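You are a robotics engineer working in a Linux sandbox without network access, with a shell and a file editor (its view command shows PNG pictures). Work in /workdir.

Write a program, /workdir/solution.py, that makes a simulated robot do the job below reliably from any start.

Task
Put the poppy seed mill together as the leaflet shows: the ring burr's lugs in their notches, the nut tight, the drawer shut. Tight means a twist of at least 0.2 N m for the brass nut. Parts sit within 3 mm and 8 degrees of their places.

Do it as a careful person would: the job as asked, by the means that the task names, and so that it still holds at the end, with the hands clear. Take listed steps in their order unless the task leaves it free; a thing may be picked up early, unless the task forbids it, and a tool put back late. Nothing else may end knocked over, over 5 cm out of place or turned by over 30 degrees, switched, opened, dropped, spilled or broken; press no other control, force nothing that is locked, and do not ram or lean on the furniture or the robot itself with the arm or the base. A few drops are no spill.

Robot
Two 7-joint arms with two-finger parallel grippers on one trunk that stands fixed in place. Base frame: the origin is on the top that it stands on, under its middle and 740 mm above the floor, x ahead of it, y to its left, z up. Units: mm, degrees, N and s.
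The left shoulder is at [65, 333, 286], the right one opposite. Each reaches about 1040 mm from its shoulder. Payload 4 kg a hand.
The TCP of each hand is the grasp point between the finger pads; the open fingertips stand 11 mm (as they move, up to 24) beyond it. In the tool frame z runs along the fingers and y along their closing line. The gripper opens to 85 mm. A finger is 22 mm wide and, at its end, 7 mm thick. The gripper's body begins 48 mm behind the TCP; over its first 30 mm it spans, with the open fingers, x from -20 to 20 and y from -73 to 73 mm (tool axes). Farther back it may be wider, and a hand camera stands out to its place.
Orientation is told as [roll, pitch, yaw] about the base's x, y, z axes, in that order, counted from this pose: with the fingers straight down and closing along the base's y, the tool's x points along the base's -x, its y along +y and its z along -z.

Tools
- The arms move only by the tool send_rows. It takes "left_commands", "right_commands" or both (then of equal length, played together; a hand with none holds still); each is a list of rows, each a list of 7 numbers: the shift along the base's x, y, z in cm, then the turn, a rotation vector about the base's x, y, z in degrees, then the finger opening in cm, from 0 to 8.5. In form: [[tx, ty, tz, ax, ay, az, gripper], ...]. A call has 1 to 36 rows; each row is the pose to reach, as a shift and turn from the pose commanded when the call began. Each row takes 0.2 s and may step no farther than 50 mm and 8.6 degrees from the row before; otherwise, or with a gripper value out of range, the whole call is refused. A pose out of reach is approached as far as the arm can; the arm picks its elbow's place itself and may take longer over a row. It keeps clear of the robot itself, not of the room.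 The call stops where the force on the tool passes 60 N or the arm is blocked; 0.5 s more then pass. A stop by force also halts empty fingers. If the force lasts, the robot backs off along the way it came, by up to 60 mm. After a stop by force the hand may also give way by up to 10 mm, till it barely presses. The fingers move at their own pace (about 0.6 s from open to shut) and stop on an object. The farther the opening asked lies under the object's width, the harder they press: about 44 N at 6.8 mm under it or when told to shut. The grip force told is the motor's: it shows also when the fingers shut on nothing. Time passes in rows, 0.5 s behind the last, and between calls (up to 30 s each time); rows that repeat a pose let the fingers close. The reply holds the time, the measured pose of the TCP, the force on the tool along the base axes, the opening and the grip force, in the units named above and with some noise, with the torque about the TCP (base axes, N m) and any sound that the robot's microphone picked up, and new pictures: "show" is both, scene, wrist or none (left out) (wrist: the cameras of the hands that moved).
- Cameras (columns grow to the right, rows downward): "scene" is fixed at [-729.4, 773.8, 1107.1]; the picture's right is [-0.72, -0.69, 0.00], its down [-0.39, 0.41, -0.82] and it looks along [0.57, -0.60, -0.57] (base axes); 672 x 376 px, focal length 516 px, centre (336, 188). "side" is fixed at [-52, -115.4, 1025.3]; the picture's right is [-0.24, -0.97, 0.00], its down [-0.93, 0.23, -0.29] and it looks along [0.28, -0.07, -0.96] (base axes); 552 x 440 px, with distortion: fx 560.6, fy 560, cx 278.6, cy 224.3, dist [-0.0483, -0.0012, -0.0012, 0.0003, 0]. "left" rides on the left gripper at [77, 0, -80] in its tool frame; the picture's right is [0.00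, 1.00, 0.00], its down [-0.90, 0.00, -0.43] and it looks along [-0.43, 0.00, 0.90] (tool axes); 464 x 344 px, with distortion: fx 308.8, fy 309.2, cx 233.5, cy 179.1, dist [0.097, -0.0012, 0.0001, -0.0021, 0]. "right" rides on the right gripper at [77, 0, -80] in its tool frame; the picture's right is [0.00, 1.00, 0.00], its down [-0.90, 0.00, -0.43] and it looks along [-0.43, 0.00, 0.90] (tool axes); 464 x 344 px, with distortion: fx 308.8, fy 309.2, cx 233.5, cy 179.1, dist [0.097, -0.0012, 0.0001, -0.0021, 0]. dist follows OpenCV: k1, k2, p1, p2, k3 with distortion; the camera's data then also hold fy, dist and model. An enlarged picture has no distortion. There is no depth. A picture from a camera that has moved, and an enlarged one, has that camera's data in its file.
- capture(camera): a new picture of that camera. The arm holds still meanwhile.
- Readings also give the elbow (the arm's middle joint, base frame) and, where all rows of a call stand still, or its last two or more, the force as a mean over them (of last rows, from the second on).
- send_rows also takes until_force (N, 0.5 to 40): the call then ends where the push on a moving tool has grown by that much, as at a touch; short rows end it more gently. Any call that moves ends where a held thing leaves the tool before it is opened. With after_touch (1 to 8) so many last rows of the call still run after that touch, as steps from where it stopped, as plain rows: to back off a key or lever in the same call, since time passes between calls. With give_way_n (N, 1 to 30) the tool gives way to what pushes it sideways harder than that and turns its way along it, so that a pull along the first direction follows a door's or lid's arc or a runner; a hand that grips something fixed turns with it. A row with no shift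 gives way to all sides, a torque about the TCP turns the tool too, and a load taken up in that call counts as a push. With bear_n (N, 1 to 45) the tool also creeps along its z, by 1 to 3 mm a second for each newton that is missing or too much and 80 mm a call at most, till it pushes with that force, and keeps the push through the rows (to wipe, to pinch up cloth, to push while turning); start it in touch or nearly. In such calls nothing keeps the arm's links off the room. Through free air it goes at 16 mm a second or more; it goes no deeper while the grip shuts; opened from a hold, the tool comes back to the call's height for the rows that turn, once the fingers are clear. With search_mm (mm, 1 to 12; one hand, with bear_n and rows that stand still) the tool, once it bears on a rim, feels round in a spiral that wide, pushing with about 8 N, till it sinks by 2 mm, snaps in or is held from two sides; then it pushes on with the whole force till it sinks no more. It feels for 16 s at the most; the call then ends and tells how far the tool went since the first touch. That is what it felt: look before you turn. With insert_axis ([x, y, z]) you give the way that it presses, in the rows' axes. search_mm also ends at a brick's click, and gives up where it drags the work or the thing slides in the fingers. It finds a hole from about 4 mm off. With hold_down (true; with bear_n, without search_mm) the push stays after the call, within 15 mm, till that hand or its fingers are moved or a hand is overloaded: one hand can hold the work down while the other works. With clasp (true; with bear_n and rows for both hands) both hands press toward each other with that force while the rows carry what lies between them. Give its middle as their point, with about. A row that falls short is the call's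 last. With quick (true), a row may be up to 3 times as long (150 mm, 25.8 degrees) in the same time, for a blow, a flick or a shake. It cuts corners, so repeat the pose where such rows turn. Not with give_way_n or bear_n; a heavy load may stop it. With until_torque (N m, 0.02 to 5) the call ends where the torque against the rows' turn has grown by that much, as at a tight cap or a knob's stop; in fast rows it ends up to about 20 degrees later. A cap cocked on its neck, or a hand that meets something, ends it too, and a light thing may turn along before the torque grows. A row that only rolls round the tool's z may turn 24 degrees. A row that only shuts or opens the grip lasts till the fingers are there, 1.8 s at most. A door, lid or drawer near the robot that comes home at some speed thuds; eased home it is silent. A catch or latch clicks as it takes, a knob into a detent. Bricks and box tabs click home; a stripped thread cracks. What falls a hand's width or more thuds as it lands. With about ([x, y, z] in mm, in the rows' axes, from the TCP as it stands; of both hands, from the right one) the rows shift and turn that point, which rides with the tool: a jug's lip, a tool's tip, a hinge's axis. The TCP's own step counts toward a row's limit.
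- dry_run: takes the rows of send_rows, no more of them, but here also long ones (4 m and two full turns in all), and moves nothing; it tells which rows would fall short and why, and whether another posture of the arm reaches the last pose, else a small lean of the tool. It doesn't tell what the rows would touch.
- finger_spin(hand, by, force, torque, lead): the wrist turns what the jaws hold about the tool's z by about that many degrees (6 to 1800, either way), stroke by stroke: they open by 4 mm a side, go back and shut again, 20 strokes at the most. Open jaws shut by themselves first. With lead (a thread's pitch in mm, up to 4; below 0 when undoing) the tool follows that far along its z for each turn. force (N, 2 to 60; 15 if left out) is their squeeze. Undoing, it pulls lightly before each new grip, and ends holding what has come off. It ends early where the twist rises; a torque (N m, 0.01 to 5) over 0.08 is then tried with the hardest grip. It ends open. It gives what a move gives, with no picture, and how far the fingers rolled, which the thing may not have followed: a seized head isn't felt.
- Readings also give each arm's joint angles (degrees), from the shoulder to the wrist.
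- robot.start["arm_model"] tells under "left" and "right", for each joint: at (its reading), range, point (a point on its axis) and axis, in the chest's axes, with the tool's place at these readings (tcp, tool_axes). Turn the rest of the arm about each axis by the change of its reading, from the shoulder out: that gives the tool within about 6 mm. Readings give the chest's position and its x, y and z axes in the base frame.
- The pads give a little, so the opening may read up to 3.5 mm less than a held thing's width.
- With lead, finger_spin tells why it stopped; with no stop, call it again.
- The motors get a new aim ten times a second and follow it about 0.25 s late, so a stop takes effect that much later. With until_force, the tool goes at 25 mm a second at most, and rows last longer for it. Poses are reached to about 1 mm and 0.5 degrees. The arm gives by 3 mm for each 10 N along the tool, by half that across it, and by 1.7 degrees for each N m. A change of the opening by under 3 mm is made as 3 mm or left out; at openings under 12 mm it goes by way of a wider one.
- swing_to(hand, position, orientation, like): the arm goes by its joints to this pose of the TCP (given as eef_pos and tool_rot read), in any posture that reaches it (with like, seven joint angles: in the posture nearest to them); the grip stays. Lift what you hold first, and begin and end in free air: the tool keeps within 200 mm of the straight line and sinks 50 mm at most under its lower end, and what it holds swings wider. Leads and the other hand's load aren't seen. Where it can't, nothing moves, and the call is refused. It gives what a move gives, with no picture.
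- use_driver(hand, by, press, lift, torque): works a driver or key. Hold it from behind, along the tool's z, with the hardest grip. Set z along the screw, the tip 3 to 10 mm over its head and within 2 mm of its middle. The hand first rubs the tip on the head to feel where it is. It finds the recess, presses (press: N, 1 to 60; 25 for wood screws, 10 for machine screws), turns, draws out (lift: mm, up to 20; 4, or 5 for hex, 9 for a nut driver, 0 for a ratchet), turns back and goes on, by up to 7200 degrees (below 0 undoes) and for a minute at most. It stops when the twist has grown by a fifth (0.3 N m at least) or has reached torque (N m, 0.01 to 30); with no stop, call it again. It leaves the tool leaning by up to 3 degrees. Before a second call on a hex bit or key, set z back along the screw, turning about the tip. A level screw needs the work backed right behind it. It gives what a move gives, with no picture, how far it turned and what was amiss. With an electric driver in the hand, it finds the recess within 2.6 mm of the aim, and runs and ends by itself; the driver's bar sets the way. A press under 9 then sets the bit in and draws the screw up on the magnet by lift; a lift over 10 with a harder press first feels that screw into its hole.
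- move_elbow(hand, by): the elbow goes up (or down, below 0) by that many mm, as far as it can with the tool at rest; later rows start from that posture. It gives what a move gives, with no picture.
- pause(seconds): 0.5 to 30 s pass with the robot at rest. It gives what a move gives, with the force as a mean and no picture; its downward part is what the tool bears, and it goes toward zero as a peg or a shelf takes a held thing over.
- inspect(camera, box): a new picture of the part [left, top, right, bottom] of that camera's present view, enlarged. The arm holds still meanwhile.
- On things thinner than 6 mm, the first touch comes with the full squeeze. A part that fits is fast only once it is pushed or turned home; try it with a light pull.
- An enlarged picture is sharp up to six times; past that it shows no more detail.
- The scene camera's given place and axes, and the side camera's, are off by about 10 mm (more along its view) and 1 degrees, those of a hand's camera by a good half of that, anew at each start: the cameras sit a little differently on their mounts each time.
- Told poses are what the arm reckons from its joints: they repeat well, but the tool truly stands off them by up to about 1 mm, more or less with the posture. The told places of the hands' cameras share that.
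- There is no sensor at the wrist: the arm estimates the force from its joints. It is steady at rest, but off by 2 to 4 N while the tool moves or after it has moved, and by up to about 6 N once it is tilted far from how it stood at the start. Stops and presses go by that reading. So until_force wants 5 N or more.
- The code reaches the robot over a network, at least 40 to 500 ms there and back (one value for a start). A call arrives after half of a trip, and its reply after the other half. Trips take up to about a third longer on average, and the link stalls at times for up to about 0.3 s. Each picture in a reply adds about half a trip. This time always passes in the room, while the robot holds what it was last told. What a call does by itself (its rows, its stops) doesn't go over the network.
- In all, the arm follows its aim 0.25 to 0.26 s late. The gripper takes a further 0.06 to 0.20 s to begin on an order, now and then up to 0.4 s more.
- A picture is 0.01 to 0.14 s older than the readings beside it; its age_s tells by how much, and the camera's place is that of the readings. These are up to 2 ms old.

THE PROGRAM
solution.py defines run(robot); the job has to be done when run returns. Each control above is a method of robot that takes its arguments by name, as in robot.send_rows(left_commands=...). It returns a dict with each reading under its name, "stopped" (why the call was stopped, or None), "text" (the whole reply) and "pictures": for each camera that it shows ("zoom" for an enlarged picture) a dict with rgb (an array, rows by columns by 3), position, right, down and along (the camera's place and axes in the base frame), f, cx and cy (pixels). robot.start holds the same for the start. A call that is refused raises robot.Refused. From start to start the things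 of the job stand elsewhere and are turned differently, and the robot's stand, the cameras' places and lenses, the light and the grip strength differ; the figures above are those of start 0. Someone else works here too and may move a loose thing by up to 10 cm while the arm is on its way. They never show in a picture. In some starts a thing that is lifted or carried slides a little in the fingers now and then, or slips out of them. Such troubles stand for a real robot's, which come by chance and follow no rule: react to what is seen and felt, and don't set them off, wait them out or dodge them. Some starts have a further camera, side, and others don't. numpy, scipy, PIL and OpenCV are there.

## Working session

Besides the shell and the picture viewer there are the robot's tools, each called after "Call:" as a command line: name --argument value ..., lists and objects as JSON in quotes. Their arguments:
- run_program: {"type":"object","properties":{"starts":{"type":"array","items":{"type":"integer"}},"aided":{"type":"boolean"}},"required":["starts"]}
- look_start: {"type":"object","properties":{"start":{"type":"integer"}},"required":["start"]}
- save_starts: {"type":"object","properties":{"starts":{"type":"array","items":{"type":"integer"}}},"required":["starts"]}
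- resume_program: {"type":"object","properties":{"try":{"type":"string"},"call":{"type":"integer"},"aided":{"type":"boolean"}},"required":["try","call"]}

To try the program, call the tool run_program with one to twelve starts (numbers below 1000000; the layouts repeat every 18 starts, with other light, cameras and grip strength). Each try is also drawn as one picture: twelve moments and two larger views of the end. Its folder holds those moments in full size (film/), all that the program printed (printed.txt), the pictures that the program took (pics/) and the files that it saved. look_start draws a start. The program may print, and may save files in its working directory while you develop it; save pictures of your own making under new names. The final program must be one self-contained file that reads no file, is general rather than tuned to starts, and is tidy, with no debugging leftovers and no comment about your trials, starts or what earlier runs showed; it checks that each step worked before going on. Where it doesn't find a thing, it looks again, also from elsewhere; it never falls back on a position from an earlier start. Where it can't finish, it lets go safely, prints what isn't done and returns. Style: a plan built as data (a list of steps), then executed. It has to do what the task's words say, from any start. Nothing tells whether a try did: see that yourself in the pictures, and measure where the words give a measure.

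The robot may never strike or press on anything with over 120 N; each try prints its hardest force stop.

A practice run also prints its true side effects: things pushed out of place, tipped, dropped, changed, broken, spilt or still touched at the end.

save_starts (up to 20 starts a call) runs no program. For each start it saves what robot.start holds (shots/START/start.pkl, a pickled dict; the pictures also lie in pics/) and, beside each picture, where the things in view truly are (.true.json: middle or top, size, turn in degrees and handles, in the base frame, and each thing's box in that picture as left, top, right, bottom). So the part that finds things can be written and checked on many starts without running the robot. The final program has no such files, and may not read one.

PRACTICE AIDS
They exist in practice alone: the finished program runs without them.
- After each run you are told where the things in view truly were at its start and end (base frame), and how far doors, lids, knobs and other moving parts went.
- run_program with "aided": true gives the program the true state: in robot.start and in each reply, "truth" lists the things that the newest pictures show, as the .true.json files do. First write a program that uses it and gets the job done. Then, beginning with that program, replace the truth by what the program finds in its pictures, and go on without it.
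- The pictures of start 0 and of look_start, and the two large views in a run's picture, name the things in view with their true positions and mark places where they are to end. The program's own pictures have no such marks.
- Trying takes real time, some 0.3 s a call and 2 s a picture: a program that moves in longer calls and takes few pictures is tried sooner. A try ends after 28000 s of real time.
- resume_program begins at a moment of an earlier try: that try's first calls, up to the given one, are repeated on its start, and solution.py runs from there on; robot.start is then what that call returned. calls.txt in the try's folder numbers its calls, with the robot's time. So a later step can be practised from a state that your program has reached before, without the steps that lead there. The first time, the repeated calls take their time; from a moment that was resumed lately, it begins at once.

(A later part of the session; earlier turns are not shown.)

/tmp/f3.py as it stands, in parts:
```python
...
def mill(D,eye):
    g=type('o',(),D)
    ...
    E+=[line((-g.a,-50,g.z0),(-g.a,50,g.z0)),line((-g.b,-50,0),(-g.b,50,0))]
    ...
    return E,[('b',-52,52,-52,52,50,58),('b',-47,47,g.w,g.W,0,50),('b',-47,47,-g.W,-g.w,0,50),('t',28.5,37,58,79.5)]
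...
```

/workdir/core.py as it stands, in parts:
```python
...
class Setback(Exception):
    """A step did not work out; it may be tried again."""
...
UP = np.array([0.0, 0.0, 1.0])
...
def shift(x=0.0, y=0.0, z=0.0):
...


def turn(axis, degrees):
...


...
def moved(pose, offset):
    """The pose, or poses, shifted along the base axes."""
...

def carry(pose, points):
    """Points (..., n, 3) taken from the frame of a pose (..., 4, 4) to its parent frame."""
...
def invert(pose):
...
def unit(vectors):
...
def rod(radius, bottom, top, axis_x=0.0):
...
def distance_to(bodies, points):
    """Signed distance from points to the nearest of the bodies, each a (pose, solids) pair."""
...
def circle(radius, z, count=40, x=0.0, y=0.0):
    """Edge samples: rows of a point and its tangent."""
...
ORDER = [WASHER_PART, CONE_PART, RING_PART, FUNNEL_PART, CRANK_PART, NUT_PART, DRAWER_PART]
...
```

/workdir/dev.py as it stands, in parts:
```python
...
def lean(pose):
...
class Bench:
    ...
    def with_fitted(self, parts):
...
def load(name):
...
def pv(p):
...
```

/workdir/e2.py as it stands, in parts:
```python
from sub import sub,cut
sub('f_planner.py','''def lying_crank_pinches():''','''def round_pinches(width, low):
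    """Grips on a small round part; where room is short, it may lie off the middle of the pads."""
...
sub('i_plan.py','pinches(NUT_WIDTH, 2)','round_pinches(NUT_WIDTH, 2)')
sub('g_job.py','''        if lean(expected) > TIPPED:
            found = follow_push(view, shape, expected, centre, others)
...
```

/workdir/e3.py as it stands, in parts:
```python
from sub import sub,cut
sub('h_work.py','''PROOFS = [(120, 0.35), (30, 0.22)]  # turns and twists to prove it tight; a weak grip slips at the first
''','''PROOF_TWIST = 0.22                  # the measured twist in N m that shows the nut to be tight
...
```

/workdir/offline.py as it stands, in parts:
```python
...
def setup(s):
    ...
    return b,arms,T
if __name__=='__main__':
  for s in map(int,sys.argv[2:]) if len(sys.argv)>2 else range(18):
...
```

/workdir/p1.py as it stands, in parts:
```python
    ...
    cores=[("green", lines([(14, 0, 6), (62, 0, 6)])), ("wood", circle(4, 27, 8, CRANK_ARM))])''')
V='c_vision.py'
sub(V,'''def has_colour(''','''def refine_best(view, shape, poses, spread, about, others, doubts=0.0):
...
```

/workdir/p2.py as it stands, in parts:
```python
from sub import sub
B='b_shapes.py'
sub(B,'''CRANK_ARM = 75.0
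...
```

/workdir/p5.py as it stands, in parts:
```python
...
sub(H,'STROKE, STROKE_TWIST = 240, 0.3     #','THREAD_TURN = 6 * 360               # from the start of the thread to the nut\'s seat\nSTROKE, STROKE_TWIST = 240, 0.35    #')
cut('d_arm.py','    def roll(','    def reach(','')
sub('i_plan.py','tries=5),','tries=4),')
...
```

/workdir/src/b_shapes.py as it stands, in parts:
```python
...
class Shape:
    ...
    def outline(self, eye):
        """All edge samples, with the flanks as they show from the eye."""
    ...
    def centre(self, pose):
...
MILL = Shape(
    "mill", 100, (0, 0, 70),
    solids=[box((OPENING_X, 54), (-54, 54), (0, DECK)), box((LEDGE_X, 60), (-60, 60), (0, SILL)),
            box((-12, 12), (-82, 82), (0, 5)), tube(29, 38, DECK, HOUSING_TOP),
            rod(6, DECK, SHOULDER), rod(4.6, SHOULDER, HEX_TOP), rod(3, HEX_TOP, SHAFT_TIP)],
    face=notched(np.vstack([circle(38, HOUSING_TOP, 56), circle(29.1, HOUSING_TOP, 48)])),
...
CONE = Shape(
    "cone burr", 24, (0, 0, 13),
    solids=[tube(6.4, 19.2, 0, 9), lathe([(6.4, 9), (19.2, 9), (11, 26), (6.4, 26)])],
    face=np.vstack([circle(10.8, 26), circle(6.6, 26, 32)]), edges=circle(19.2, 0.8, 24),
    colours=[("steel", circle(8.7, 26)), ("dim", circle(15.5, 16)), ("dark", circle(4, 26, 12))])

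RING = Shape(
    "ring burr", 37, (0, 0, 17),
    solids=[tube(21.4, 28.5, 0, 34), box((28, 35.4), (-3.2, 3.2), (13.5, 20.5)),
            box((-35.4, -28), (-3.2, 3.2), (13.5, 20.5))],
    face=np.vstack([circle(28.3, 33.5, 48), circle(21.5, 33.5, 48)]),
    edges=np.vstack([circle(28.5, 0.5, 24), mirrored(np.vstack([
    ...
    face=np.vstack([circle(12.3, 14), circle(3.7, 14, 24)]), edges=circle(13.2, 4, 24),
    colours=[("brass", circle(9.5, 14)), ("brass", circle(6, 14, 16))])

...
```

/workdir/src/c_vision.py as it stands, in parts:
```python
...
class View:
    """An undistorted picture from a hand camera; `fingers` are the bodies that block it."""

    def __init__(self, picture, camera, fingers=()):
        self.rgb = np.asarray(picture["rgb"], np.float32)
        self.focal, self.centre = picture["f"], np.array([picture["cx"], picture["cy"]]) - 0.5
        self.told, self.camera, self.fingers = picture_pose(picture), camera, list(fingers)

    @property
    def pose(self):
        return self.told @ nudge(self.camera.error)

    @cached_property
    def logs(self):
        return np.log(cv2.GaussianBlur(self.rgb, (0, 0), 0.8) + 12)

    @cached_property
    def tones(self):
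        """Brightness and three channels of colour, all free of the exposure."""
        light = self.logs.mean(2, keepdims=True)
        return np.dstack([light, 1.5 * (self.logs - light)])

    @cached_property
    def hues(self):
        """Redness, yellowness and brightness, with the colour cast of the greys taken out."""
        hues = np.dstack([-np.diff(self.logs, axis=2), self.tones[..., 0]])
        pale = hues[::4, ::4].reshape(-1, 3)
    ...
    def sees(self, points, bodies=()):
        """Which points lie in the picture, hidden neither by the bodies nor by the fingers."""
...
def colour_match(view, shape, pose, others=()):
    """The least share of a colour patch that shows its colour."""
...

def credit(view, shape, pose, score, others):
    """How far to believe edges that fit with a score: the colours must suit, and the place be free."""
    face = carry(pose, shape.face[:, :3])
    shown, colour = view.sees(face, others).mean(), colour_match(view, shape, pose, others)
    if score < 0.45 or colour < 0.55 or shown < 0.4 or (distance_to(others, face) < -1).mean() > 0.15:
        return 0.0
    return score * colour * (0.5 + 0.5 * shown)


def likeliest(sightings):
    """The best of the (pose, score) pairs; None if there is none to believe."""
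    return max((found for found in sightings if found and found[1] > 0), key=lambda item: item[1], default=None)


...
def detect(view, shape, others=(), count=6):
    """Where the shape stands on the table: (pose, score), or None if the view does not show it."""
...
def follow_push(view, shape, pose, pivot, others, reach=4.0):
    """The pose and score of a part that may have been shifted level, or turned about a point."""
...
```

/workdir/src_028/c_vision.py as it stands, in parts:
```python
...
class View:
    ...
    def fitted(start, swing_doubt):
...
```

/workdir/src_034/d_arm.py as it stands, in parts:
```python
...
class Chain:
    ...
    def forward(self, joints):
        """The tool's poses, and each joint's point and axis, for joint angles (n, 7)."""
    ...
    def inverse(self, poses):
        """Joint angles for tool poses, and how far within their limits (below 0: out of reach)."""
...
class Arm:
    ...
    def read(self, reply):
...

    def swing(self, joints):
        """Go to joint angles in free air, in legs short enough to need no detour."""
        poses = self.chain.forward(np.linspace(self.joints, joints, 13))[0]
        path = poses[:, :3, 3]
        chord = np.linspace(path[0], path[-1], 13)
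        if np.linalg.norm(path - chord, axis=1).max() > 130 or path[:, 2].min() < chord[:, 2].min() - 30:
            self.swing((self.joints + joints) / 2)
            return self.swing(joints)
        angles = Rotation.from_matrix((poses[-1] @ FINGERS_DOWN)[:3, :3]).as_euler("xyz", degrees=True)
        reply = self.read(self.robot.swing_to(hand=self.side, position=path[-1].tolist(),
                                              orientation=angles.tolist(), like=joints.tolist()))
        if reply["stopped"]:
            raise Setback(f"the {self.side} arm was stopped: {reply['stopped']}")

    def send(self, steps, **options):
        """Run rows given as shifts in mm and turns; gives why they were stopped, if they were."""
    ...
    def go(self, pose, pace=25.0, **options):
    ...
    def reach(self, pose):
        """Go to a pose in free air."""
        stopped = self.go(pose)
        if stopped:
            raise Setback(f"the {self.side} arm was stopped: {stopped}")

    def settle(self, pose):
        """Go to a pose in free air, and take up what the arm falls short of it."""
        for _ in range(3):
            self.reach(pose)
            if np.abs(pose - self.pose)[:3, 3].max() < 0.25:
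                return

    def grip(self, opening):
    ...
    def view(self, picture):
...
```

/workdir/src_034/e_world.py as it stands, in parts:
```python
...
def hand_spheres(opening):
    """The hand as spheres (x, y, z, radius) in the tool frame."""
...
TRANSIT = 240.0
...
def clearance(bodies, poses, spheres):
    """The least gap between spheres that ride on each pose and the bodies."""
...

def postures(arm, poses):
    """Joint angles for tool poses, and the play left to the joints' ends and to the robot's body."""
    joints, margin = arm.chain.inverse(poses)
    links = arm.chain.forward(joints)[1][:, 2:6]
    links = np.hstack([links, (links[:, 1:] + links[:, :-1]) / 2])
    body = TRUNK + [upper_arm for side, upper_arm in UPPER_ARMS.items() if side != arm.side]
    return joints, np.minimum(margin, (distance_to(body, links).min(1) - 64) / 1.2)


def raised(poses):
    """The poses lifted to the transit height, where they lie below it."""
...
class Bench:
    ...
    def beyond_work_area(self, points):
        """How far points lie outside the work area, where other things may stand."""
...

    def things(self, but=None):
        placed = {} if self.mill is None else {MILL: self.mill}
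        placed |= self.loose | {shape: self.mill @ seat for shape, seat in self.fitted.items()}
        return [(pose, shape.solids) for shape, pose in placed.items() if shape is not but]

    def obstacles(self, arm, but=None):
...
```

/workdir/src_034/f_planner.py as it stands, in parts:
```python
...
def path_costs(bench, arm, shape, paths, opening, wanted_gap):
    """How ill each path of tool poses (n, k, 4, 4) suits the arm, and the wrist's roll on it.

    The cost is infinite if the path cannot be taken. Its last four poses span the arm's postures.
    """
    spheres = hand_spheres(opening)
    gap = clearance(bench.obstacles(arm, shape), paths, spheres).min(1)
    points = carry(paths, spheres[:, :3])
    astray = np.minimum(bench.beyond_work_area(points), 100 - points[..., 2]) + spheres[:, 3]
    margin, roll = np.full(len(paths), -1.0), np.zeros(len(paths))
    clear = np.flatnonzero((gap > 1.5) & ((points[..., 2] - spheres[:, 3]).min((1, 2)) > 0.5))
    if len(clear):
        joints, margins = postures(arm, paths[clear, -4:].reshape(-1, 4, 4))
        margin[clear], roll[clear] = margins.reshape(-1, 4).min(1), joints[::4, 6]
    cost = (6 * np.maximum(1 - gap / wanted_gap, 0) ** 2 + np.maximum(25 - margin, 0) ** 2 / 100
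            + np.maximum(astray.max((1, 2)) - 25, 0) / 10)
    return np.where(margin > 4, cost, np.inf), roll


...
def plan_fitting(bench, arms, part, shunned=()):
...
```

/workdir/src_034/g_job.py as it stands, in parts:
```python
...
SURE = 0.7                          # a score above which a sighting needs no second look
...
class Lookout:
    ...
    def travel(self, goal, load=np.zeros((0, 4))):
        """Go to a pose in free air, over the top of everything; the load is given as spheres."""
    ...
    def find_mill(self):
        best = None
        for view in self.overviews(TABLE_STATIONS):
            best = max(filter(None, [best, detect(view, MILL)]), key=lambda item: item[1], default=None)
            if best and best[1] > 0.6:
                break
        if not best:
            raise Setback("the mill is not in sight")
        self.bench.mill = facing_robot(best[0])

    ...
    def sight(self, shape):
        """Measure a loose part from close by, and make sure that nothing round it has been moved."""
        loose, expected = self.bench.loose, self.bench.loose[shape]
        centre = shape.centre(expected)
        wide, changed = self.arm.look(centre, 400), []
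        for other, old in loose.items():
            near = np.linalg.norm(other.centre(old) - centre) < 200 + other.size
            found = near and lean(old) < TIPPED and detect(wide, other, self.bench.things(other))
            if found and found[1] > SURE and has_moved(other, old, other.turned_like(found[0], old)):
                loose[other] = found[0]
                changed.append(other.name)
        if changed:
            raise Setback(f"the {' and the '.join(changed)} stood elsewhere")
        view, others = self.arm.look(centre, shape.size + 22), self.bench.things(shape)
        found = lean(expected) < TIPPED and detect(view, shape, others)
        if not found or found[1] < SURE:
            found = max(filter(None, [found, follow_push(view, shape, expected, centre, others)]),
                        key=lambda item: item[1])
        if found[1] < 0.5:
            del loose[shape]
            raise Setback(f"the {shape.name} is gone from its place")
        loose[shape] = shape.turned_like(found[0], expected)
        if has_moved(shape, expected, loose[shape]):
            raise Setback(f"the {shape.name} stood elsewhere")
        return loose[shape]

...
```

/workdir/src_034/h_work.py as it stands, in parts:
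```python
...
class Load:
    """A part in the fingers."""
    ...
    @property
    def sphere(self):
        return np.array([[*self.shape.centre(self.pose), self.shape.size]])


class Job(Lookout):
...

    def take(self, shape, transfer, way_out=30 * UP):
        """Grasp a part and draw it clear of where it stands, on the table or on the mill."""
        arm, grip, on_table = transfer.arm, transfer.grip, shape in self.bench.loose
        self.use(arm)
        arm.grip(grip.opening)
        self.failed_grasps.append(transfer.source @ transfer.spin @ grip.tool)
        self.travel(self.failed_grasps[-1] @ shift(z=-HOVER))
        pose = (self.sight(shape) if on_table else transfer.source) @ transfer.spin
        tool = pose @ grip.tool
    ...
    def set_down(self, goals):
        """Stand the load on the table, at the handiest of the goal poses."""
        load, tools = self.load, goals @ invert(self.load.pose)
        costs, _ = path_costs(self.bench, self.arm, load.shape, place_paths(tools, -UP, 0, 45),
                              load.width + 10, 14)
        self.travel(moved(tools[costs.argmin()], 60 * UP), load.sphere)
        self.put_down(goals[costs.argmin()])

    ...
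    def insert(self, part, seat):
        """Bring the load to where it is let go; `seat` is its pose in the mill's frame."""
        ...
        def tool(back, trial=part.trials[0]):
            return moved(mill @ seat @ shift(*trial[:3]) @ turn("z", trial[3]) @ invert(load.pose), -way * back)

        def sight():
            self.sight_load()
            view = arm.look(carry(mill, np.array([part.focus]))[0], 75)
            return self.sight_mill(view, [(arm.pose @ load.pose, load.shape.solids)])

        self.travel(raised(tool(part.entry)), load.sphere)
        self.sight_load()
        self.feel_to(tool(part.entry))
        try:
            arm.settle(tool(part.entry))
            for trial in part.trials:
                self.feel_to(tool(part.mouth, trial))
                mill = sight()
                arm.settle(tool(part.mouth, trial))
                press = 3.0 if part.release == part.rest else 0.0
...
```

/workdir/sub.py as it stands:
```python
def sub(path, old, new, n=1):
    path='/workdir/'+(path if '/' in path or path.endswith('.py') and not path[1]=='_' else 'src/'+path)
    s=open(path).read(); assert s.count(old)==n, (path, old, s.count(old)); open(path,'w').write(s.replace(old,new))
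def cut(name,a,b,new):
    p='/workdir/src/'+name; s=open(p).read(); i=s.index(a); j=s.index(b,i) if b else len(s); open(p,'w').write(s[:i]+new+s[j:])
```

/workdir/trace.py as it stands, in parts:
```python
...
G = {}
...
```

View /workdir/v/a.png

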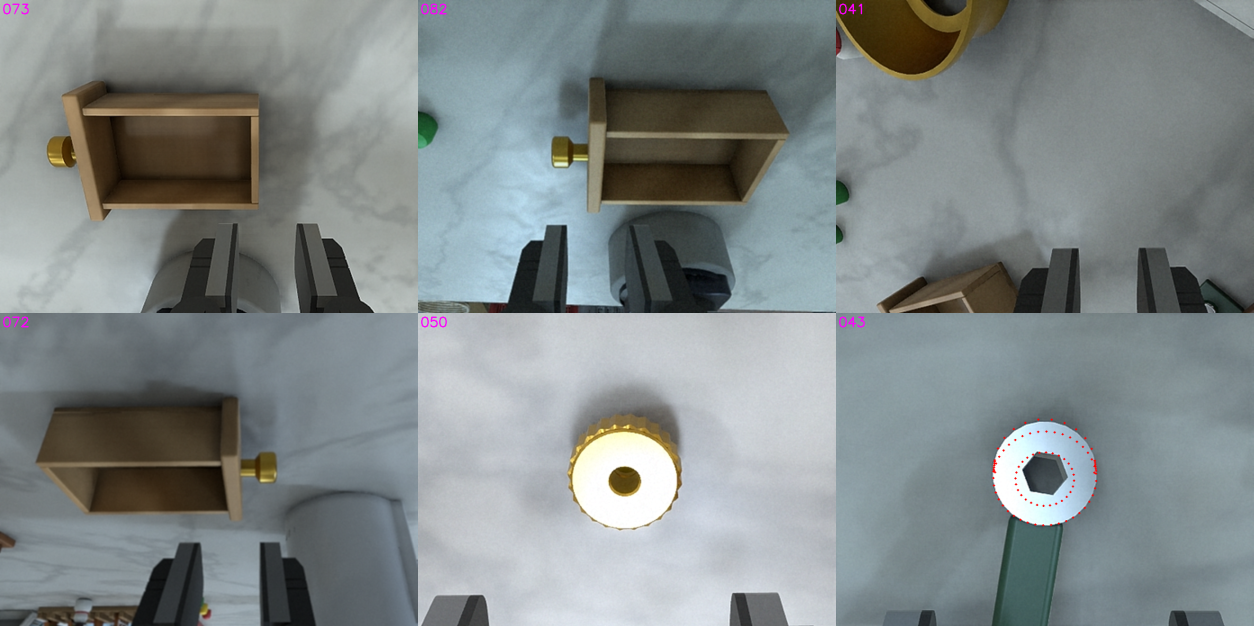

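```bash
cd /workdir && python3 - <<'E'
from sub import sub,cut
cut('c_vision.py','def credit(','def likeliest','''def clashes(shape, pose, others):
    return (distance_to(others, carry(pose, shape.face[:, :3])) < -1).mean() > 0.15


def credit(view, shape, pose, score, others):
    """How far to believe edges that fit with a score: the colours must suit, and the place be free."""
    shown = view.sees(carry(pose, shape.face[:, :3]), others).mean()
    colour = colour_match(view, shape, pose, others)
    if score < 0.45 or colour < 0.55 or shown < 0.4 or clashes(shape, pose, others):
        return 0.0
    return score * colour * (0.5 + 0.5 * shown)


''')
sub('g_job.py','''        if not found or found[1] < SURE:
            found = max(filter(None, [found, follow_push(view, shape, expected, centre, others)]),
                        key=lambda item: item[1])
        if found[1] < 0.5:
''','''        if not found or found[1] < SURE:                # a glare can hide its colours, but not its edges
            pose, score = follow_push(view, shape, expected, centre, others)
            if score > 0.6 and not clashes(shape, pose, others):
                found = likeliest([found, (pose, score)])
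        if not found or found[1] < 0.5:
''')
sub('g_job.py','''            best = max(filter(None, [best, detect(view, MILL)]), key=lambda item: item[1], default=None)
''','''            best = likeliest([best, detect(view, MILL)])
''')
# shapes
sub('b_shapes.py','''    @property
    def spins(self):''','''    @cached_property
    def points(self):
        """A few points on its surface that together span it."""
        return np.vstack([self.outline((0, 1e4, 0)), *[patch for _, patch in self.colours]])[::3, :3]

    @property
    def spins(self):''')
sub('b_shapes.py','''("dark", circle(4, 26, 12))])''','''("dark", circle(4, 26, 12))],
    rests=[shift(-7, 0, 21.2) @ turn("y", 115.8)], cores=[("dim", circle(4, 15, 12, -9))])''')
sub('b_shapes.py','''("brass", circle(6, 14, 16))])''','''("brass", circle(6, 14, 16))],
    rests=[shift(-7, 0, 13.2) @ turn("y", 90)], cores=[("brass", circle(4, 7, 12, -9))])''')
# arm
sub('d_arm.py','''    def settle(self, pose):''','''    def follow(self, route):
        """Pass in free air through poses that lie one row apart."""
        for poses in np.array_split(route, len(route) // 22 + 1):
            spins = Rotation.from_matrix(poses[:, :3, :3] @ self.pose[:3, :3].T).as_rotvec(degrees=True)
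            self.check(self.send(np.c_[(poses - self.pose)[:, :3, 3], spins]))

    def settle(self, pose):''')
sub('d_arm.py','''        stopped = self.go(pose)
        if stopped:
            raise Setback(f"the {self.side} arm was stopped: {stopped}")
''','''        self.check(self.go(pose))
''')
sub('d_arm.py','''        reply = self.read(self.robot.swing_to(hand=self.side, position=path[-1].tolist(),
                                              orientation=angles.tolist(), like=joints.tolist()))
        if reply["stopped"]:
            raise Setback(f"the {self.side} arm was stopped: {reply['stopped']}")
''','''        self.check(self.read(self.robot.swing_to(hand=self.side, position=path[-1].tolist(),
                                                 orientation=angles.tolist(), like=joints.tolist()))["stopped"])
''')
sub('d_arm.py','''    def swing(self, joints):''','''    def check(self, stopped):
        if stopped:
            raise Setback(f"the {self.side} arm was stopped: {stopped}")

    def swing(self, joints):''')
# planner
sub('e_world.py','''    def things(self, but=None):''','''    def straying(self, poses, spheres):
        """How far spheres that ride on each pose reach out over the table where it is not known."""
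        points = carry(poses, spheres[:, :3])
        return (np.minimum(self.beyond_work_area(points), 100 - points[..., 2]) + spheres[:, 3]).max(-1)

    def things(self, but=None):''')
sub('f_planner.py','''    points = carry(paths, spheres[:, :3])
    astray = np.minimum(bench.beyond_work_area(points), 100 - points[..., 2]) + spheres[:, 3]
    margin, roll = np.full(len(paths), -1.0), np.zeros(len(paths))
    clear = np.flatnonzero((gap > 1.5) & ((points[..., 2] - spheres[:, 3]).min((1, 2)) > 0.5))
''','''    lowest = (carry(paths, spheres[:, :3])[..., 2] - spheres[:, 3]).min((1, 2))
    margin, roll = np.full(len(paths), -1.0), np.zeros(len(paths))
    clear = np.flatnonzero((gap > 1.5) & (lowest > 0.5))
''')
sub('f_planner.py','''np.maximum(astray.max((1, 2)) - 25, 0) / 10)''','''np.maximum(bench.straying(paths, spheres).max(1) - 25, 0) / 10)''')
open('src/f_planner.py','a').write('''

# ------------------------------------------------------------------------------ carrying a part

LEEWAY = 18.0                       # the room that the hand and its load keep on their way
ROW_SHIFT, ROW_CLIMB, ROW_TURN = 20.0, 30.0, 7.0
LOOSE_LAYER = (shift(), [rod(2000, -10, 36)])   # a loose part may stand anywhere in it, if it was moved


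def draped(poses, bodies, spheres):
    """The rows of poses, lifted no more than it takes to keep off the bodies; None if that is too high."""
    poses, rows = poses.copy(), np.arange(len(poses))
    lifts = np.full(len(poses), 1e-3)
    while lifts.any():
        heights = (poses[:, 2, 3] + lifts - ROW_CLIMB * np.abs(rows[:, None] - rows)).max(1)
        if heights.max() > TRANSIT + 40:
            return None
        lifted, poses[:, 2, 3] = heights > poses[:, 2, 3], heights
        short = LEEWAY - clearance(bodies, poses[lifted], spheres)
        lifts[lifted] = np.where(short > 0, np.maximum(short, 4) + 1, 0)
    return poses


def plan_route(bench, arm, goal, load):
    """Rows of tool poses that take a load to above the goal; None if there is no such way.

    A part that slips out should not fall far, nor on another, so the way is low and goes round them.
    """
    start, end = arm.pose[:3, 3], arm.chain.inverse(goal[None])[0][0]
    line, spheres = (goal[:3, 3] - start) * [1, 1, 0], np.vstack([hand_spheres(arm.width), load])
    turns = Rotation.from_matrix(arm.chain.forward(np.linspace(arm.joints, end, 20))[0][:, :3, :3])
    turning = np.degrees((turns[1:] * turns[:-1].inv()).magnitude().sum())
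    routes = []
    for bulge in (0, 35, -35, 70, -70):
        count = int(max(np.hypot(np.linalg.norm(line), 2.2 * bulge) / ROW_SHIFT, turning / ROW_TURN)) + 2
        share = np.linspace(0, 1, count)[:, None]
        poses = arm.chain.forward(np.linspace(arm.joints, end, count))[0]
        poses[:, :3, 3] = start * [1, 1, 0] + share * line + bulge * np.sin(np.pi * share) * np.cross(UP, unit(line))
        poses[[0, -1], 2, 3] = start[2], goal[2, 3]
        poses = draped(poses, [*bench.obstacles(arm), LOOSE_LAYER], spheres)
        if poses is not None:
            joints, margins = postures(arm, poses)
            if margins.min() > 8 and np.abs(np.diff(np.vstack([arm.joints, joints]), axis=0)).max() < 45:
                below = carry(poses, load[:, :3]) * [1, 1, 0] + 6 * UP
                over = distance_to(bench.things(), below).min(1) < 12
                astray = np.maximum(bench.straying(poses, spheres) - 25, 0)
                routes.append(((poses[:, 2, 3] / 60 + 2 * over + astray / 10).sum(), poses))
    if not routes:
        return None
    poses = min(routes, key=lambda item: item[0])[1]
    rise = np.arange(poses[0, 2, 3] - start[2], 0, -ROW_CLIMB)[::-1]
    return np.array([*[moved(arm.pose, up * UP) for up in rise], *poses[1:]])
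''')
sub('h_work.py','''    def sphere(self):
        return np.array([[*self.shape.centre(self.pose), self.shape.size]])
''','''    def spheres(self):
        return np.insert(carry(self.pose, self.shape.points), 3, 4.0, axis=1)
''')
sub('h_work.py','''    def take(self, shape''','''    def bring(self, goal):
        """Carry the load to above a pose of the tool."""
        route = plan_route(self.bench, self.arm, goal, self.load.spheres)
        if route is None:
            self.travel(raised(goal), self.load.spheres)
        else:
            self.arm.follow(route)

    def take(self, shape''')
sub('h_work.py','''        self.travel(moved(tools[costs.argmin()], 60 * UP), load.sphere)
''','''        self.bring(moved(tools[costs.argmin()], 45 * UP))
''')
sub('h_work.py','''        self.travel(raised(tool(part.entry)), load.sphere)
''','''        self.bring(tool(part.entry + 10))
''')
E
./b.sh; cat > t18.py <<'E'
from offline import *
import time
def route_for(b,t,shape,goal_tool):
    arm=t.arm; pose=t.source@t.spin; arm.pose=moved(pose@t.grip.tool,30*UP); arm.joints=arm.chain.inverse(arm.pose[None])[0][0]; arm.width=t.grip.width
    ld=Load(shape,invert(t.grip.tool),invert(t.grip.tool),1,arm.width)
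    bb=replace(b,loose={s:p for s,p in b.loose.items() if s is not shape})
    t0=time.process_time(); r=plan_route(bb,arm,goal_tool,ld.spheres); dt=time.process_time()-t0
    if r is None: return 'NONE',dt,None
    z=carry(r,ld.spheres[:,:3])[...,2].min(1); al=np.array([arm.pose,*r])
    step=np.linalg.norm(np.diff(al[:,:3,3],axis=0),axis=1).max(); R=Rotation.from_matrix(al[:,:3,:3]); an=np.degrees((R[1:]*R[:-1].inv()).magnitude()).max()
    over=(distance_to([x for x in bb.things(MILL) if x[0][2,3]<5],carry(r,ld.spheres[:,:3])*[1,1,0]+6*UP).min(1)<5).sum()
    # fine clearance between rows
    fine=np.concatenate([[moved(a,(c-a)[:3,3]*s) for s in (0,.25,.5)]+[moved(c,(a-c)[:3,3]*.25)] for a,c in zip(r,r[1:])])
    g=clearance(bb.obstacles(arm),fine,np.vstack([hand_spheres(arm.width),ld.spheres])).min()
    return f'n{len(r)} hi{(z>80).sum()} z{z[0]:.0f}-{z.max():.0f} ov{over} g{g:.0f}'+(f' STEP{step:.0f}' if step>46 else '')+(f' TURN{an:.1f}' if an>8.2 else ''),dt,r
if __name__=='__main__':
  for s in map(int,sys.argv[1:]):
    b,arms,T=setup(s); out=[]; dts=[]
    if s in (6,11): arms=arms[:1]
    for p in ORDER:
        t=plan_fitting(b,arms,p)
        if t:
            txt,dt,r=route_for(b,t,p.shape,moved(t.goal@t.grip.tool,-b.mill[:3,:3]@p.way*(p.entry+10))); dts.append(dt)
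        else: txt='-'
        out.append(p.shape.name.split()[-1 if p.shape not in (CONE,RING) else 0][:3]+' '+txt)
        del b.loose[p.shape]; b.fitted[p.shape]=p.seat
    print(s,' | '.join(out),f'{max(dts):.1f}s',flush=True)
E
(python3 t18.py 0 1 2 3 4 5 6 7 8 > o1.txt &  python3 t18.py 9 10 11 12 13 14 15 16 17 > o2.txt; wait); cat o1.txt o2.txt
```

```text
0 was n11 hi5 z59-177 ov0 g17 | con n8 hi6 z39-177 ov0 g16 | rin n8 hi6 z59-178 ov0 g13 | fun n13 hi7 z59-180 ov0 g13 | cra NONE | nut n9 hi7 z59-180 ov0 g13 | dra n13 hi3 z59-114 ov0 g16 0.5s
1 was n16 hi5 z59-177 ov0 g11 | con n13 hi5 z59-176 ov0 g12 | rin n14 hi7 z59-179 ov0 g17 | fun n11 hi6 z59-176 ov0 g17 | cra n14 hi7 z59-179 ov0 g16 | nut n13 hi12 z59-184 ov0 g4 | dra n11 hi0 z59-63 ov0 g20 0.3s
2 was n12 hi5 z59-177 ov0 g15 | con n7 hi6 z59-177 ov0 g17 | rin n14 hi6 z59-178 ov0 g16 | fun n9 hi6 z59-178 ov0 g18 | cra n22 hi9 z59-179 ov0 g17 | nut n9 hi7 z59-178 ov0 g14 | dra n26 hi4 z41-131 ov0 g-7 0.3s
3 was n17 hi7 z59-177 ov0 g16 | con n13 hi5 z59-177 ov0 g17 | rin n9 hi6 z59-179 ov0 g16 | fun n9 hi6 z59-178 ov0 g14 | cra n13 hi6 z59-179 ov0 g16 | nut n12 hi7 z59-178 ov0 g15 | dra n11 hi0 z59-59 ov0 g20 0.4s
4 was n12 hi5 z59-177 ov0 g17 | con n9 hi5 z59-176 ov0 g17 | rin n10 hi6 z59-180 ov0 g16 | fun n8 hi6 z59-177 ov0 g18 | cra n20 hi7 z59-179 ov0 g14 | nut n13 hi8 z59-178 ov0 g16 | dra n15 hi5 z33-123 ov0 g-3 0.4s
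5 was n7 hi6 z50-177 ov0 g-2 | con n14 hi5 z59-176 ov0 g15 | rin n16 hi6 z59-178 ov0 g16 | fun n14 hi9 z59-180 ov0 g15 | cra n9 hi7 z59-179 ov0 g16 | nut - | dra n12 hi0 z59-59 ov0 g22 0.3s
6 was n15 hi6 z59-177 ov1 g17 | con n8 hi6 z39-177 ov0 g16 | rin n16 hi6 z59-178 ov3 g17 | fun n11 hi8 z59-177 ov4 g13 | cra NONE | nut - | dra n9 hi0 z59-59 ov0 g23 0.2s
7 was n12 hi5 z59-177 ov0 g12 | con n9 hi5 z59-177 ov0 g18 | rin n10 hi6 z59-180 ov0 g17 | fun n10 hi6 z59-178 ov0 g17 | cra n12 hi7 z59-179 ov0 g15 | nut n16 hi7 z59-178 ov0 g16 | dra n34 hi0 z59-62 ov0 g19 0.5s
8 was n9 hi5 z59-177 ov0 g17 | con n10 hi5 z59-177 ov0 g16 | rin NONE | fun n10 hi6 z59-177 ov0 g16 | cra n10 hi8 z59-179 ov0 g15 | nut n14 hi7 z59-178 ov0 g15 | dra n25 hi0 z59-62 ov0 g20 0.6s
9 was n17 hi5 z59-177 ov0 g11 | con NONE | rin n9 hi6 z59-180 ov0 g18 | fun n11 hi6 z59-179 ov0 g14 | cra n20 hi9 z59-179 ov0 g16 | nut n17 hi7 z59-178 ov0 g15 | dra n31 hi0 z59-62 ov0 g20 0.6s
10 was n19 hi5 z59-177 ov3 g11 | con n12 hi5 z59-176 ov0 g15 | rin n8 hi6 z59-177 ov0 g12 | fun n19 hi6 z59-179 ov7 g15 | cra n33 hi32 z53-179 ov0 g11 | nut NONE | dra n13 hi0 z59-63 ov0 g22 0.7s
11 was n19 hi5 z59-177 ov3 g16 | con n7 hi6 z59-177 ov0 g16 | rin n14 hi6 z59-180 ov0 g17 | fun n12 hi6 z59-178 ov0 g13 | cra n19 hi9 z59-179 ov0 g15 | nut n9 hi7 z49-178 ov0 g18 | dra - 0.4s
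12 was n7 hi6 z52-177 ov0 g1 | con n10 hi6 z59-177 ov0 g17 | rin n17 hi6 z59-176 ov0 g16 | fun n7 hi6 z59-177 ov0 g14 | cra n19 hi10 z59-179 ov0 g17 | nut n10 hi7 z59-178 ov0 g14 | dra n13 hi0 z59-63 ov0 g22 0.4s
13 was n8 hi6 z34-177 ov0 g17 | con n14 hi6 z59-177 ov0 g18 | rin n10 hi6 z59-179 ov0 g15 | fun n12 hi7 z59-179 ov0 g14 | cra n16 hi7 z59-179 ov5 g15 | nut n9 hi8 z59-178 ov0 g13 | dra n17 hi0 z46-76 ov0 g5 0.4s
14 was n12 hi5 z59-177 ov0 g12 | con n9 hi5 z59-177 ov0 g16 | rin n16 hi6 z59-178 ov0 g18 | fun n13 hi7 z59-179 ov0 g14 | cra n43 hi37 z39-179 ov0 g6 | nut n11 hi7 z59-178 ov0 g18 | dra n13 hi0 z59-61 ov0 g22 1.0s
15 was n8 hi6 z59-177 ov0 g18 | con n15 hi6 z59-177 ov0 g16 | rin n10 hi6 z59-180 ov0 g17 | fun n14 hi6 z59-180 ov0 g12 | cra n18 hi8 z59-179 ov0 g17 | nut n11 hi7 z59-178 ov0 g17 | dra n11 hi0 z59-59 ov0 g22 0.3s
16 was n7 hi5 z48-177 ov0 g6 | con n12 hi5 z59-177 ov0 g17 | rin n15 hi6 z59-178 ov0 g19 | fun n9 hi6 z59-177 ov0 g15 | cra n16 hi14 z49-180 ov0 g12 | nut n13 hi7 z59-178 ov0 g16 | dra n16 hi0 z59-63 ov0 g21 0.4s
17 was n8 hi5 z59-177 ov1 g16 | con n15 hi5 z59-177 ov0 g15 | rin n8 hi6 z59-179 ov0 g18 | fun n9 hi6 z59-177 ov0 g12 | cra n18 hi17 z53-179 ov0 g8 | nut n13 hi7 z59-178 ov0 g16 | dra n20 hi8 z37-128 ov0 g-8 0.4s
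```

```bash
cd /workdir && cat > t19.py <<'E'
from t18 import *
import dev
_d=dev.draped
def dd(poses,bodies,spheres):
    r=_d(poses,bodies,spheres)
    if r is None:
        p=poses.copy(); p[:,2,3]=TRANSIT+30; c=np.array([clearance([x],p,spheres) for x in bodies]); i,j=np.unravel_index(c.argmin(),c.shape)
        print('   too high: row',j,'of',len(p),'body',pv(bodies[i][0])[:3],round(c.min(),1))
    else:
        j,m=postures(G[0],r); print('   margin',m.min().round(1),m.argmin(),len(m),'jump',np.abs(np.diff(np.vstack([G[0].joints,j]),axis=0)).max().round(),'J7',j[[0,-1],6].round(), 'z',r[[0,1,2,-1],2,3].round(),'near0',pv(min(bodies[:-1],key=lambda x:clearance([x],moved(G[0].pose,25*UP)[None],spheres)[0])[0])[:3])
    return r
dev.draped=dd; G=[0]
for s,k in ((0,4),(6,4),(8,2),(9,1),(10,5),(2,6),(17,6),(14,4),(10,4)):
    b,arms,T=setup(s)
    if s in (6,11): arms=arms[:1]
    b=b.with_fitted(ORDER[:k]); p=ORDER[k]; t=plan_fitting(b,arms,p); G[0]=t.arm
    print(s,p.shape.name,t.arm.side,'cost',round(t.cost,1),'lean',round(180-lean(t.grip.tool)),pv(t.source))
    print(route_for(b,t,p.shape,moved(t.goal@t.grip.tool,-b.mill[:3,:3]@p.way*(p.entry+10)))[0])
E
python3 t19.py
```

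```text
0 crank left cost 3.0 lean 12 [178.14, -306.69, 0.0, 0.0, 0.0, -68.0]
   too high: row 0 of 12 body [60.0, -330.0, 0.0] 11.8
   too high: row 0 of 13 body [60.0, -330.0, 0.0] 11.8
   too high: row 0 of 13 body [60.0, -330.0, 0.0] 11.8
   too high: row 0 of 15 body [60.0, -330.0, 0.0] 11.8
   too high: row 0 of 15 body [60.0, -330.0, 0.0] 11.8
NONE
6 crank right cost 9.0 lean 35 [227.63, -278.33, 0.0, 0.0, 0.0, -62.0]
   margin 7.5 0 12 jump 6.0 J7 [-10. -44.] z [ 87.  87.  87. 207.] near0 [420.0, -345.0, 82.0]
   margin 7.5 0 12 jump 7.0 J7 [-10. -44.] z [ 87.  87.  92. 207.] near0 [420.0, -345.0, 82.0]
   margin 7.5 0 12 jump 6.0 J7 [-10. -44.] z [ 87.  87.  87. 207.] near0 [420.0, -345.0, 82.0]
   margin 7.5 0 14 jump 7.0 J7 [-10. -44.] z [ 87.  87. 113. 207.] near0 [420.0, -345.0, 82.0]
   margin 7.5 0 14 jump 6.0 J7 [-10. -44.] z [ 87.  87.  87. 207.] near0 [420.0, -345.0, 82.0]
NONE
8 ring burr left cost 1.7 lean 12 [164.0, -297.0, 0.0, 0.0, 0.0, -171.0]
   too high: row 0 of 16 body [60.0, -330.0, 0.0] 14.7
   too high: row 0 of 17 body [60.0, -330.0, 0.0] 14.7
   too high: row 0 of 17 body [60.0, -330.0, 0.0] 14.7
   too high: row 0 of 18 body [60.0, -330.0, 0.0] 14.7
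   too high: row 0 of 18 body [60.0, -330.0, 0.0] 14.7
NONE
9 cone burr left cost 1.1 lean 12 [166.0, -295.0, 0.0, 0.0, 0.0, -102.0]
   too high: row 0 of 16 body [60.0, -330.0, 0.0] 17.7
   too high: row 0 of 17 body [60.0, -330.0, 0.0] 17.7
   too high: row 0 of 17 body [60.0, -330.0, 0.0] 17.7
   too high: row 0 of 18 body [60.0, -330.0, 0.0] 17.7
   too high: row 0 of 18 body [60.0, -330.0, 0.0] 17.7
NONE
10 brass nut left cost 1.2 lean 12 [159.0, -280.0, 0.0, 0.0, 0.0, -29.0]
   too high: row 0 of 16 body [60.0, -330.0, 0.0] 17.3
   too high: row 0 of 17 body [60.0, -330.0, 0.0] 17.3
   too high: row 0 of 17 body [60.0, -330.0, 0.0] 17.3
   too high: row 0 of 18 body [60.0, -330.0, 0.0] 17.3
   too high: row 0 of 18 body [60.0, -330.0, 0.0] 17.3
NONE
2 seed drawer left cost 1.6 lean 12 [162.73, -37.62, 0.0, 0.0, 0.0, 153.0]
   margin 38.6 4 23 jump 17.0 J7 [-37.  97.] z [165. 160. 145.  93.] near0 [0.0, 0.0, 0.0]
   margin 36.6 4 23 jump 17.0 J7 [-37.  97.] z [165. 156. 141.  93.] near0 [0.0, 0.0, 0.0]
   margin 38.8 0 23 jump 17.0 J7 [-37.  97.] z [165. 165. 157.  93.] near0 [0.0, 0.0, 0.0]
   margin 34.7 3 23 jump 17.0 J7 [-37.  97.] z [165. 152. 122.  93.] near0 [0.0, 0.0, 0.0]
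   margin 38.8 0 23 jump 17.0 J7 [-37.  97.] z [165. 162. 162.  93.] near0 [0.0, 0.0, 0.0]
n26 hi4 z41-131 ov0 g-7
17 seed drawer right cost 3.5 lean 25 [118.27, 43.84, 0.0, 0.0, 0.0, -106.0]
   margin 20.9 16 17 jump 14.0 J7 [-57.  10.] z [179. 180. 176. 110.] near0 [0.0, 0.0, 0.0]
   margin 24.6 16 17 jump 14.0 J7 [-57.  12.] z [179. 174. 144. 165.] near0 [0.0, 0.0, 0.0]
   margin 20.9 16 17 jump 14.0 J7 [-57.  10.] z [179. 180. 182. 110.] near0 [0.0, 0.0, 0.0]
   margin 24.6 16 17 jump 14.0 J7 [-57.  12.] z [179. 149. 119. 164.] near0 [0.0, 0.0, 0.0]
   margin 20.9 16 17 jump 14.0 J7 [-57.  10.] z [179. 180. 181. 110.] near0 [0.0, 0.0, 0.0]
n20 hi8 z37-128 ov0 g-8
14 crank left cost 1.4 lean 0 [274.01, -223.65, 0.0, 0.0, 0.0, 1.0]
   margin 29.6 39 40 jump 13.0 J7 [ 110. -145.] z [159. 161. 160. 205.] near0 [420.0, -195.0, 0.0]
   margin 29.6 39 40 jump 13.0 J7 [ 110. -145.] z [158. 161. 158. 205.] near0 [420.0, -195.0, 0.0]
   margin 29.6 39 40 jump 13.0 J7 [ 110. -145.] z [155. 162. 162. 205.] near0 [420.0, -195.0, 0.0]
   margin 29.6 39 40 jump 13.0 J7 [ 110. -145.] z [158. 161. 159. 205.] near0 [420.0, -195.0, 0.0]
   margin 29.6 39 40 jump 13.0 J7 [ 110. -145.] z [154. 162. 162. 205.] near0 [420.0, -195.0, 0.0]
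n43 hi37 z39-179 ov0 g6
10 crank right cost 8.6 lean 25 [339.43, -127.19, 0.0, 0.0, 0.0, 108.0]
   margin 25.5 0 30 jump 21.0 J7 [ 57. -56.] z [171. 174. 174. 207.] near0 [420.0, -145.0, 0.0]
   margin 25.5 0 30 jump 21.0 J7 [ 57. -56.] z [171. 174. 172. 207.] near0 [420.0, -145.0, 0.0]
   margin 25.5 0 30 jump 21.0 J7 [ 57. -56.] z [171. 170. 174. 207.] near0 [420.0, -145.0, 0.0]
   margin 25.5 0 30 jump 21.0 J7 [ 57. -56.] z [171. 173. 173. 207.] near0 [420.0, -145.0, 0.0]
   margin 25.5 0 30 jump 21.0 J7 [ 57. -56.] z [171. 170. 172. 207.] near0 [420.0, -145.0, 0.0]
n33 hi32 z53-179 ov0 g11
```

```bash
cd /workdir && python3 - <<'E'
from sub import sub,cut
cut('f_planner.py','LEEWAY = 18.0',None,'''LOW = 54.0                          # a load goes this high, clear of loose parts even if they were moved
LEEWAY = 18.0                       # the room that the hand and its load keep on their way
ROW_SHIFT, ROW_CLIMB, ROW_TURN = 20.0, 28.0, 7.0
BULGES = [(0, 0), (0, 35), (0, -35), (0, 70), (0, -70), (-70, 0), (-50, 50), (-50, -50)]


def draped(poses, bodies, spheres, leeways):
    """Rows of poses, lifted no more than it takes to keep off the bodies; None if that is too high."""
    poses, rows = poses.copy(), np.arange(len(poses))
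    lifts = np.full(len(poses), 0.1)
    while lifts.any():
        heights = (poses[:, 2, 3] + lifts - ROW_CLIMB * np.abs(rows[:, None] - rows)).max(1)
        if heights.max() > TRANSIT + 40:
            return None
        lifted, poses[:, 2, 3] = heights > poses[:, 2, 3], heights
        short = leeways[lifted] - clearance(bodies, poses[lifted], spheres)
        lifts[lifted] = np.where(short > 0, short + 4, 0)
    return poses


def plan_route(bench, arm, goal, load):
    """Rows of tool poses that take a load to above the goal; None if there is no such way.

    A part that slips out should not fall far, nor on another, so the way is low and goes round them.
    """
    bodies, spheres = bench.obstacles(arm), np.vstack([hand_spheres(arm.width), load])
    start, end = arm.pose[:3, 3], arm.chain.inverse(goal[None])[0][0]
    line = (goal[:3, 3] - start) * [1, 1, 0]
    turns = Rotation.from_matrix(arm.chain.forward(np.linspace(arm.joints, end, 20))[0][:, :3, :3])
    turning = np.degrees((turns[1:] * turns[:-1].inv()).magnitude().sum())
    first_gap, last_gap = clearance(bodies, np.array([arm.pose, goal]), spheres) - 2
    best_cost, best = np.inf, None
    for bulge in BULGES @ np.array([unit(line), np.cross(UP, unit(line))]):
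        speed = max(np.linalg.norm(line + np.pi * side * bulge) for side in (-1, 1))
        rows = np.arange(int(max(speed / ROW_SHIFT, turning / ROW_TURN)) + 2)
        share = rows / rows[-1]
        poses = arm.chain.forward(np.linspace(arm.joints, end, len(rows)))[0]
        poses[:, :3, 3] = start * [1, 1, 0] + np.outer(share, line) + np.outer(np.sin(np.pi * share), bulge)
        poses[:, 2, 3] = LOW - bottom(poses, spheres)
        poses[[0, -1], 2, 3] = np.maximum(poses[[0, -1], 2, 3], [start[2], goal[2, 3]])
        poses = draped(poses, bodies, spheres,
                       np.minimum(np.minimum(first_gap + 4 * rows, last_gap + 4 * rows[::-1]), LEEWAY))
        if poses is None:
            continue
        over = distance_to(bench.things(), carry(poses, load[:, :3]) * [1, 1, 0] + 6 * UP).min(1) < 12
        cost = (poses[:, 2, 3] / 60 + 2 * over + np.maximum(bench.straying(poses, spheres) - 25, 0) / 10).sum()
        if cost < best_cost:
            joints, margins = postures(arm, poses)
            if margins.min() > 4 and np.abs(np.diff([arm.joints, *joints], axis=0)).max() < 45:
                rise = np.arange(poses[0, 2, 3] - start[2], 0, -ROW_CLIMB)[::-1]
                best_cost, best = cost, np.array([*[moved(arm.pose, up * UP) for up in rise], *poses[1:]])
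    return best
''')
sub('f_planner.py','''    lowest = (carry(paths, spheres[:, :3])[..., 2] - spheres[:, 3]).min((1, 2))
''','')
sub('f_planner.py','(lowest > 0.5)','(bottom(paths, spheres).min(1) > 0.5)')
sub('e_world.py','''def postures(arm''','''def bottom(poses, spheres):
    """The height of the lowest of the spheres that ride on each pose."""
    return (carry(poses, spheres[:, :3])[..., 2] - spheres[:, 3]).min(-1)


def postures(arm''')
E
./b.sh; (python3 t18.py 0 1 2 3 4 5 6 7 8 > o1.txt &  python3 t18.py 9 10 11 12 13 14 15 16 17 > o2.txt; wait); cat o1.txt o2.txt
```

```text
0 was n12 hi5 z30-180 ov0 g16 | con n8 hi6 z36-180 ov0 g16 | rin n8 hi6 z58-179 ov0 g14 | fun n13 hi7 z58-179 ov0 g14 | cra n12 hi7 z58-179 ov0 g12 | nut n8 hi7 z62-179 ov0 g15 | dra n14 hi3 z33-115 ov0 g16 0.6s
1 was n19 hi6 z30-180 ov0 g17 | con n12 hi6 z58-180 ov0 g18 | rin n19 hi6 z58-175 ov0 g14 | fun n11 hi6 z58-177 ov0 g16 | cra n14 hi7 z58-179 ov0 g15 | nut n14 hi12 z41-183 ov0 g4 | dra n11 hi0 z58-58 ov0 g20 0.3s
2 was n13 hi6 z30-180 ov0 g18 | con n8 hi6 z35-180 ov0 g19 | rin n14 hi6 z58-178 ov0 g18 | fun n9 hi6 z58-176 ov0 g18 | cra n22 hi7 z58-179 ov0 g14 | nut n9 hi7 z58-178 ov0 g14 | dra n26 hi4 z45-129 ov0 g-7 0.4s
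3 was n18 hi7 z30-180 ov0 g17 | con n14 hi6 z58-180 ov0 g18 | rin n9 hi6 z58-178 ov0 g15 | fun n9 hi6 z58-177 ov0 g16 | cra n13 hi8 z58-180 ov0 g18 | nut n12 hi7 z58-180 ov0 g13 | dra n11 hi0 z58-58 ov0 g20 0.6s
4 was n13 hi5 z30-180 ov0 g16 | con n8 hi6 z58-180 ov0 g17 | rin n9 hi6 z58-179 ov0 g16 | fun n8 hi6 z58-177 ov0 g15 | cra n20 hi7 z58-179 ov0 g14 | nut n13 hi7 z58-179 ov0 g16 | dra n15 hi5 z35-122 ov0 g-3 0.5s
5 was n7 hi5 z34-174 ov0 g-2 | con n14 hi6 z58-180 ov0 g17 | rin n16 hi6 z58-178 ov0 g16 | fun n14 hi9 z58-179 ov0 g15 | cra n9 hi7 z58-179 ov0 g18 | nut - | dra n12 hi0 z58-58 ov0 g22 0.3s
6 was n15 hi6 z30-180 ov4 g16 | con n8 hi6 z34-180 ov0 g15 | rin n17 hi6 z58-177 ov3 g16 | fun n11 hi8 z58-179 ov4 g14 | cra n13 hi8 z58-179 ov1 g15 | nut - | dra n9 hi0 z58-58 ov0 g23 0.3s
7 was n14 hi6 z30-180 ov0 g17 | con n8 hi6 z58-180 ov0 g19 | rin n10 hi6 z58-176 ov0 g16 | fun n10 hi6 z58-176 ov0 g18 | cra n12 hi7 z58-179 ov0 g15 | nut n16 hi7 z58-180 ov0 g15 | dra n34 hi0 z58-58 ov0 g19 0.2s
8 was n10 hi5 z30-180 ov0 g16 | con n9 hi6 z58-180 ov0 g17 | rin n16 hi6 z58-177 ov0 g15 | fun n10 hi7 z58-180 ov0 g17 | cra n10 hi8 z58-179 ov0 g17 | nut n13 hi7 z58-180 ov0 g16 | dra n25 hi0 z58-58 ov0 g20 0.2s
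9 was n20 hi6 z30-180 ov0 g17 | con n17 hi7 z58-180 ov0 g15 | rin n9 hi6 z58-179 ov0 g17 | fun n11 hi7 z58-177 ov0 g16 | cra n21 hi7 z58-179 ov0 g17 | nut n16 hi7 z58-179 ov0 g16 | dra n31 hi0 z58-58 ov0 g20 0.5s
10 was n19 hi6 z30-180 ov3 g16 | con n12 hi6 z58-180 ov0 g19 | rin n8 hi6 z58-177 ov0 g14 | fun n21 hi6 z58-179 ov7 g14 | cra n30 hi17 z58-179 ov0 g15 | nut n16 hi7 z58-179 ov0 g16 | dra n13 hi0 z58-58 ov0 g22 0.8s
11 was n20 hi5 z30-180 ov3 g16 | con n7 hi6 z58-180 ov0 g17 | rin n14 hi6 z58-179 ov0 g15 | fun n12 hi7 z58-179 ov0 g17 | cra n21 hi7 z58-178 ov0 g16 | nut n9 hi8 z54-180 ov0 g17 | dra - 0.4s
12 was n7 hi5 z37-177 ov0 g1 | con n10 hi6 z58-180 ov0 g18 | rin n17 hi7 z58-177 ov0 g18 | fun n8 hi6 z37-177 ov0 g15 | cra n19 hi7 z58-178 ov0 g18 | nut n9 hi7 z58-180 ov0 g14 | dra n13 hi0 z58-58 ov0 g22 0.3s
13 was n8 hi6 z35-180 ov0 g17 | con n14 hi6 z58-180 ov0 g18 | rin n10 hi7 z58-178 ov0 g16 | fun n12 hi6 z58-179 ov0 g14 | cra n16 hi7 z58-179 ov5 g17 | nut n9 hi8 z62-178 ov0 g14 | dra n16 hi0 z58-58 ov0 g7 0.4s
14 was n13 hi6 z30-180 ov0 g17 | con n9 hi6 z58-180 ov0 g16 | rin n15 hi7 z58-179 ov1 g15 | fun n14 hi7 z58-180 ov0 g14 | cra n40 hi12 z58-180 ov0 g15 | nut n9 hi7 z51-180 ov0 g17 | dra n13 hi0 z58-58 ov0 g22 0.7s
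15 was n9 hi6 z30-180 ov0 g18 | con n15 hi6 z58-180 ov0 g17 | rin n10 hi6 z58-178 ov0 g17 | fun n14 hi8 z58-180 ov0 g17 | cra n23 hi7 z58-179 ov0 g15 | nut n10 hi9 z57-180 ov0 g16 | dra n11 hi0 z58-58 ov0 g22 0.4s
16 was n7 hi5 z40-180 ov0 g6 | con n13 hi6 z58-180 ov0 g17 | rin n16 hi6 z58-177 ov0 g18 | fun n9 hi6 z58-177 ov0 g16 | cra n16 hi8 z58-178 ov0 g14 | nut n11 hi9 z45-193 ov0 g17 | dra n16 hi0 z58-58 ov0 g21 0.4s
17 was n9 hi6 z30-180 ov1 g17 | con n12 hi6 z58-180 ov7 g18 | rin n8 hi6 z58-178 ov0 g18 | fun n9 hi6 z58-179 ov0 g15 | cra n17 hi8 z58-179 ov0 g14 | nut n14 hi7 z58-180 ov0 g15 | dra n20 hi8 z46-130 ov0 g-8 0.5s
```

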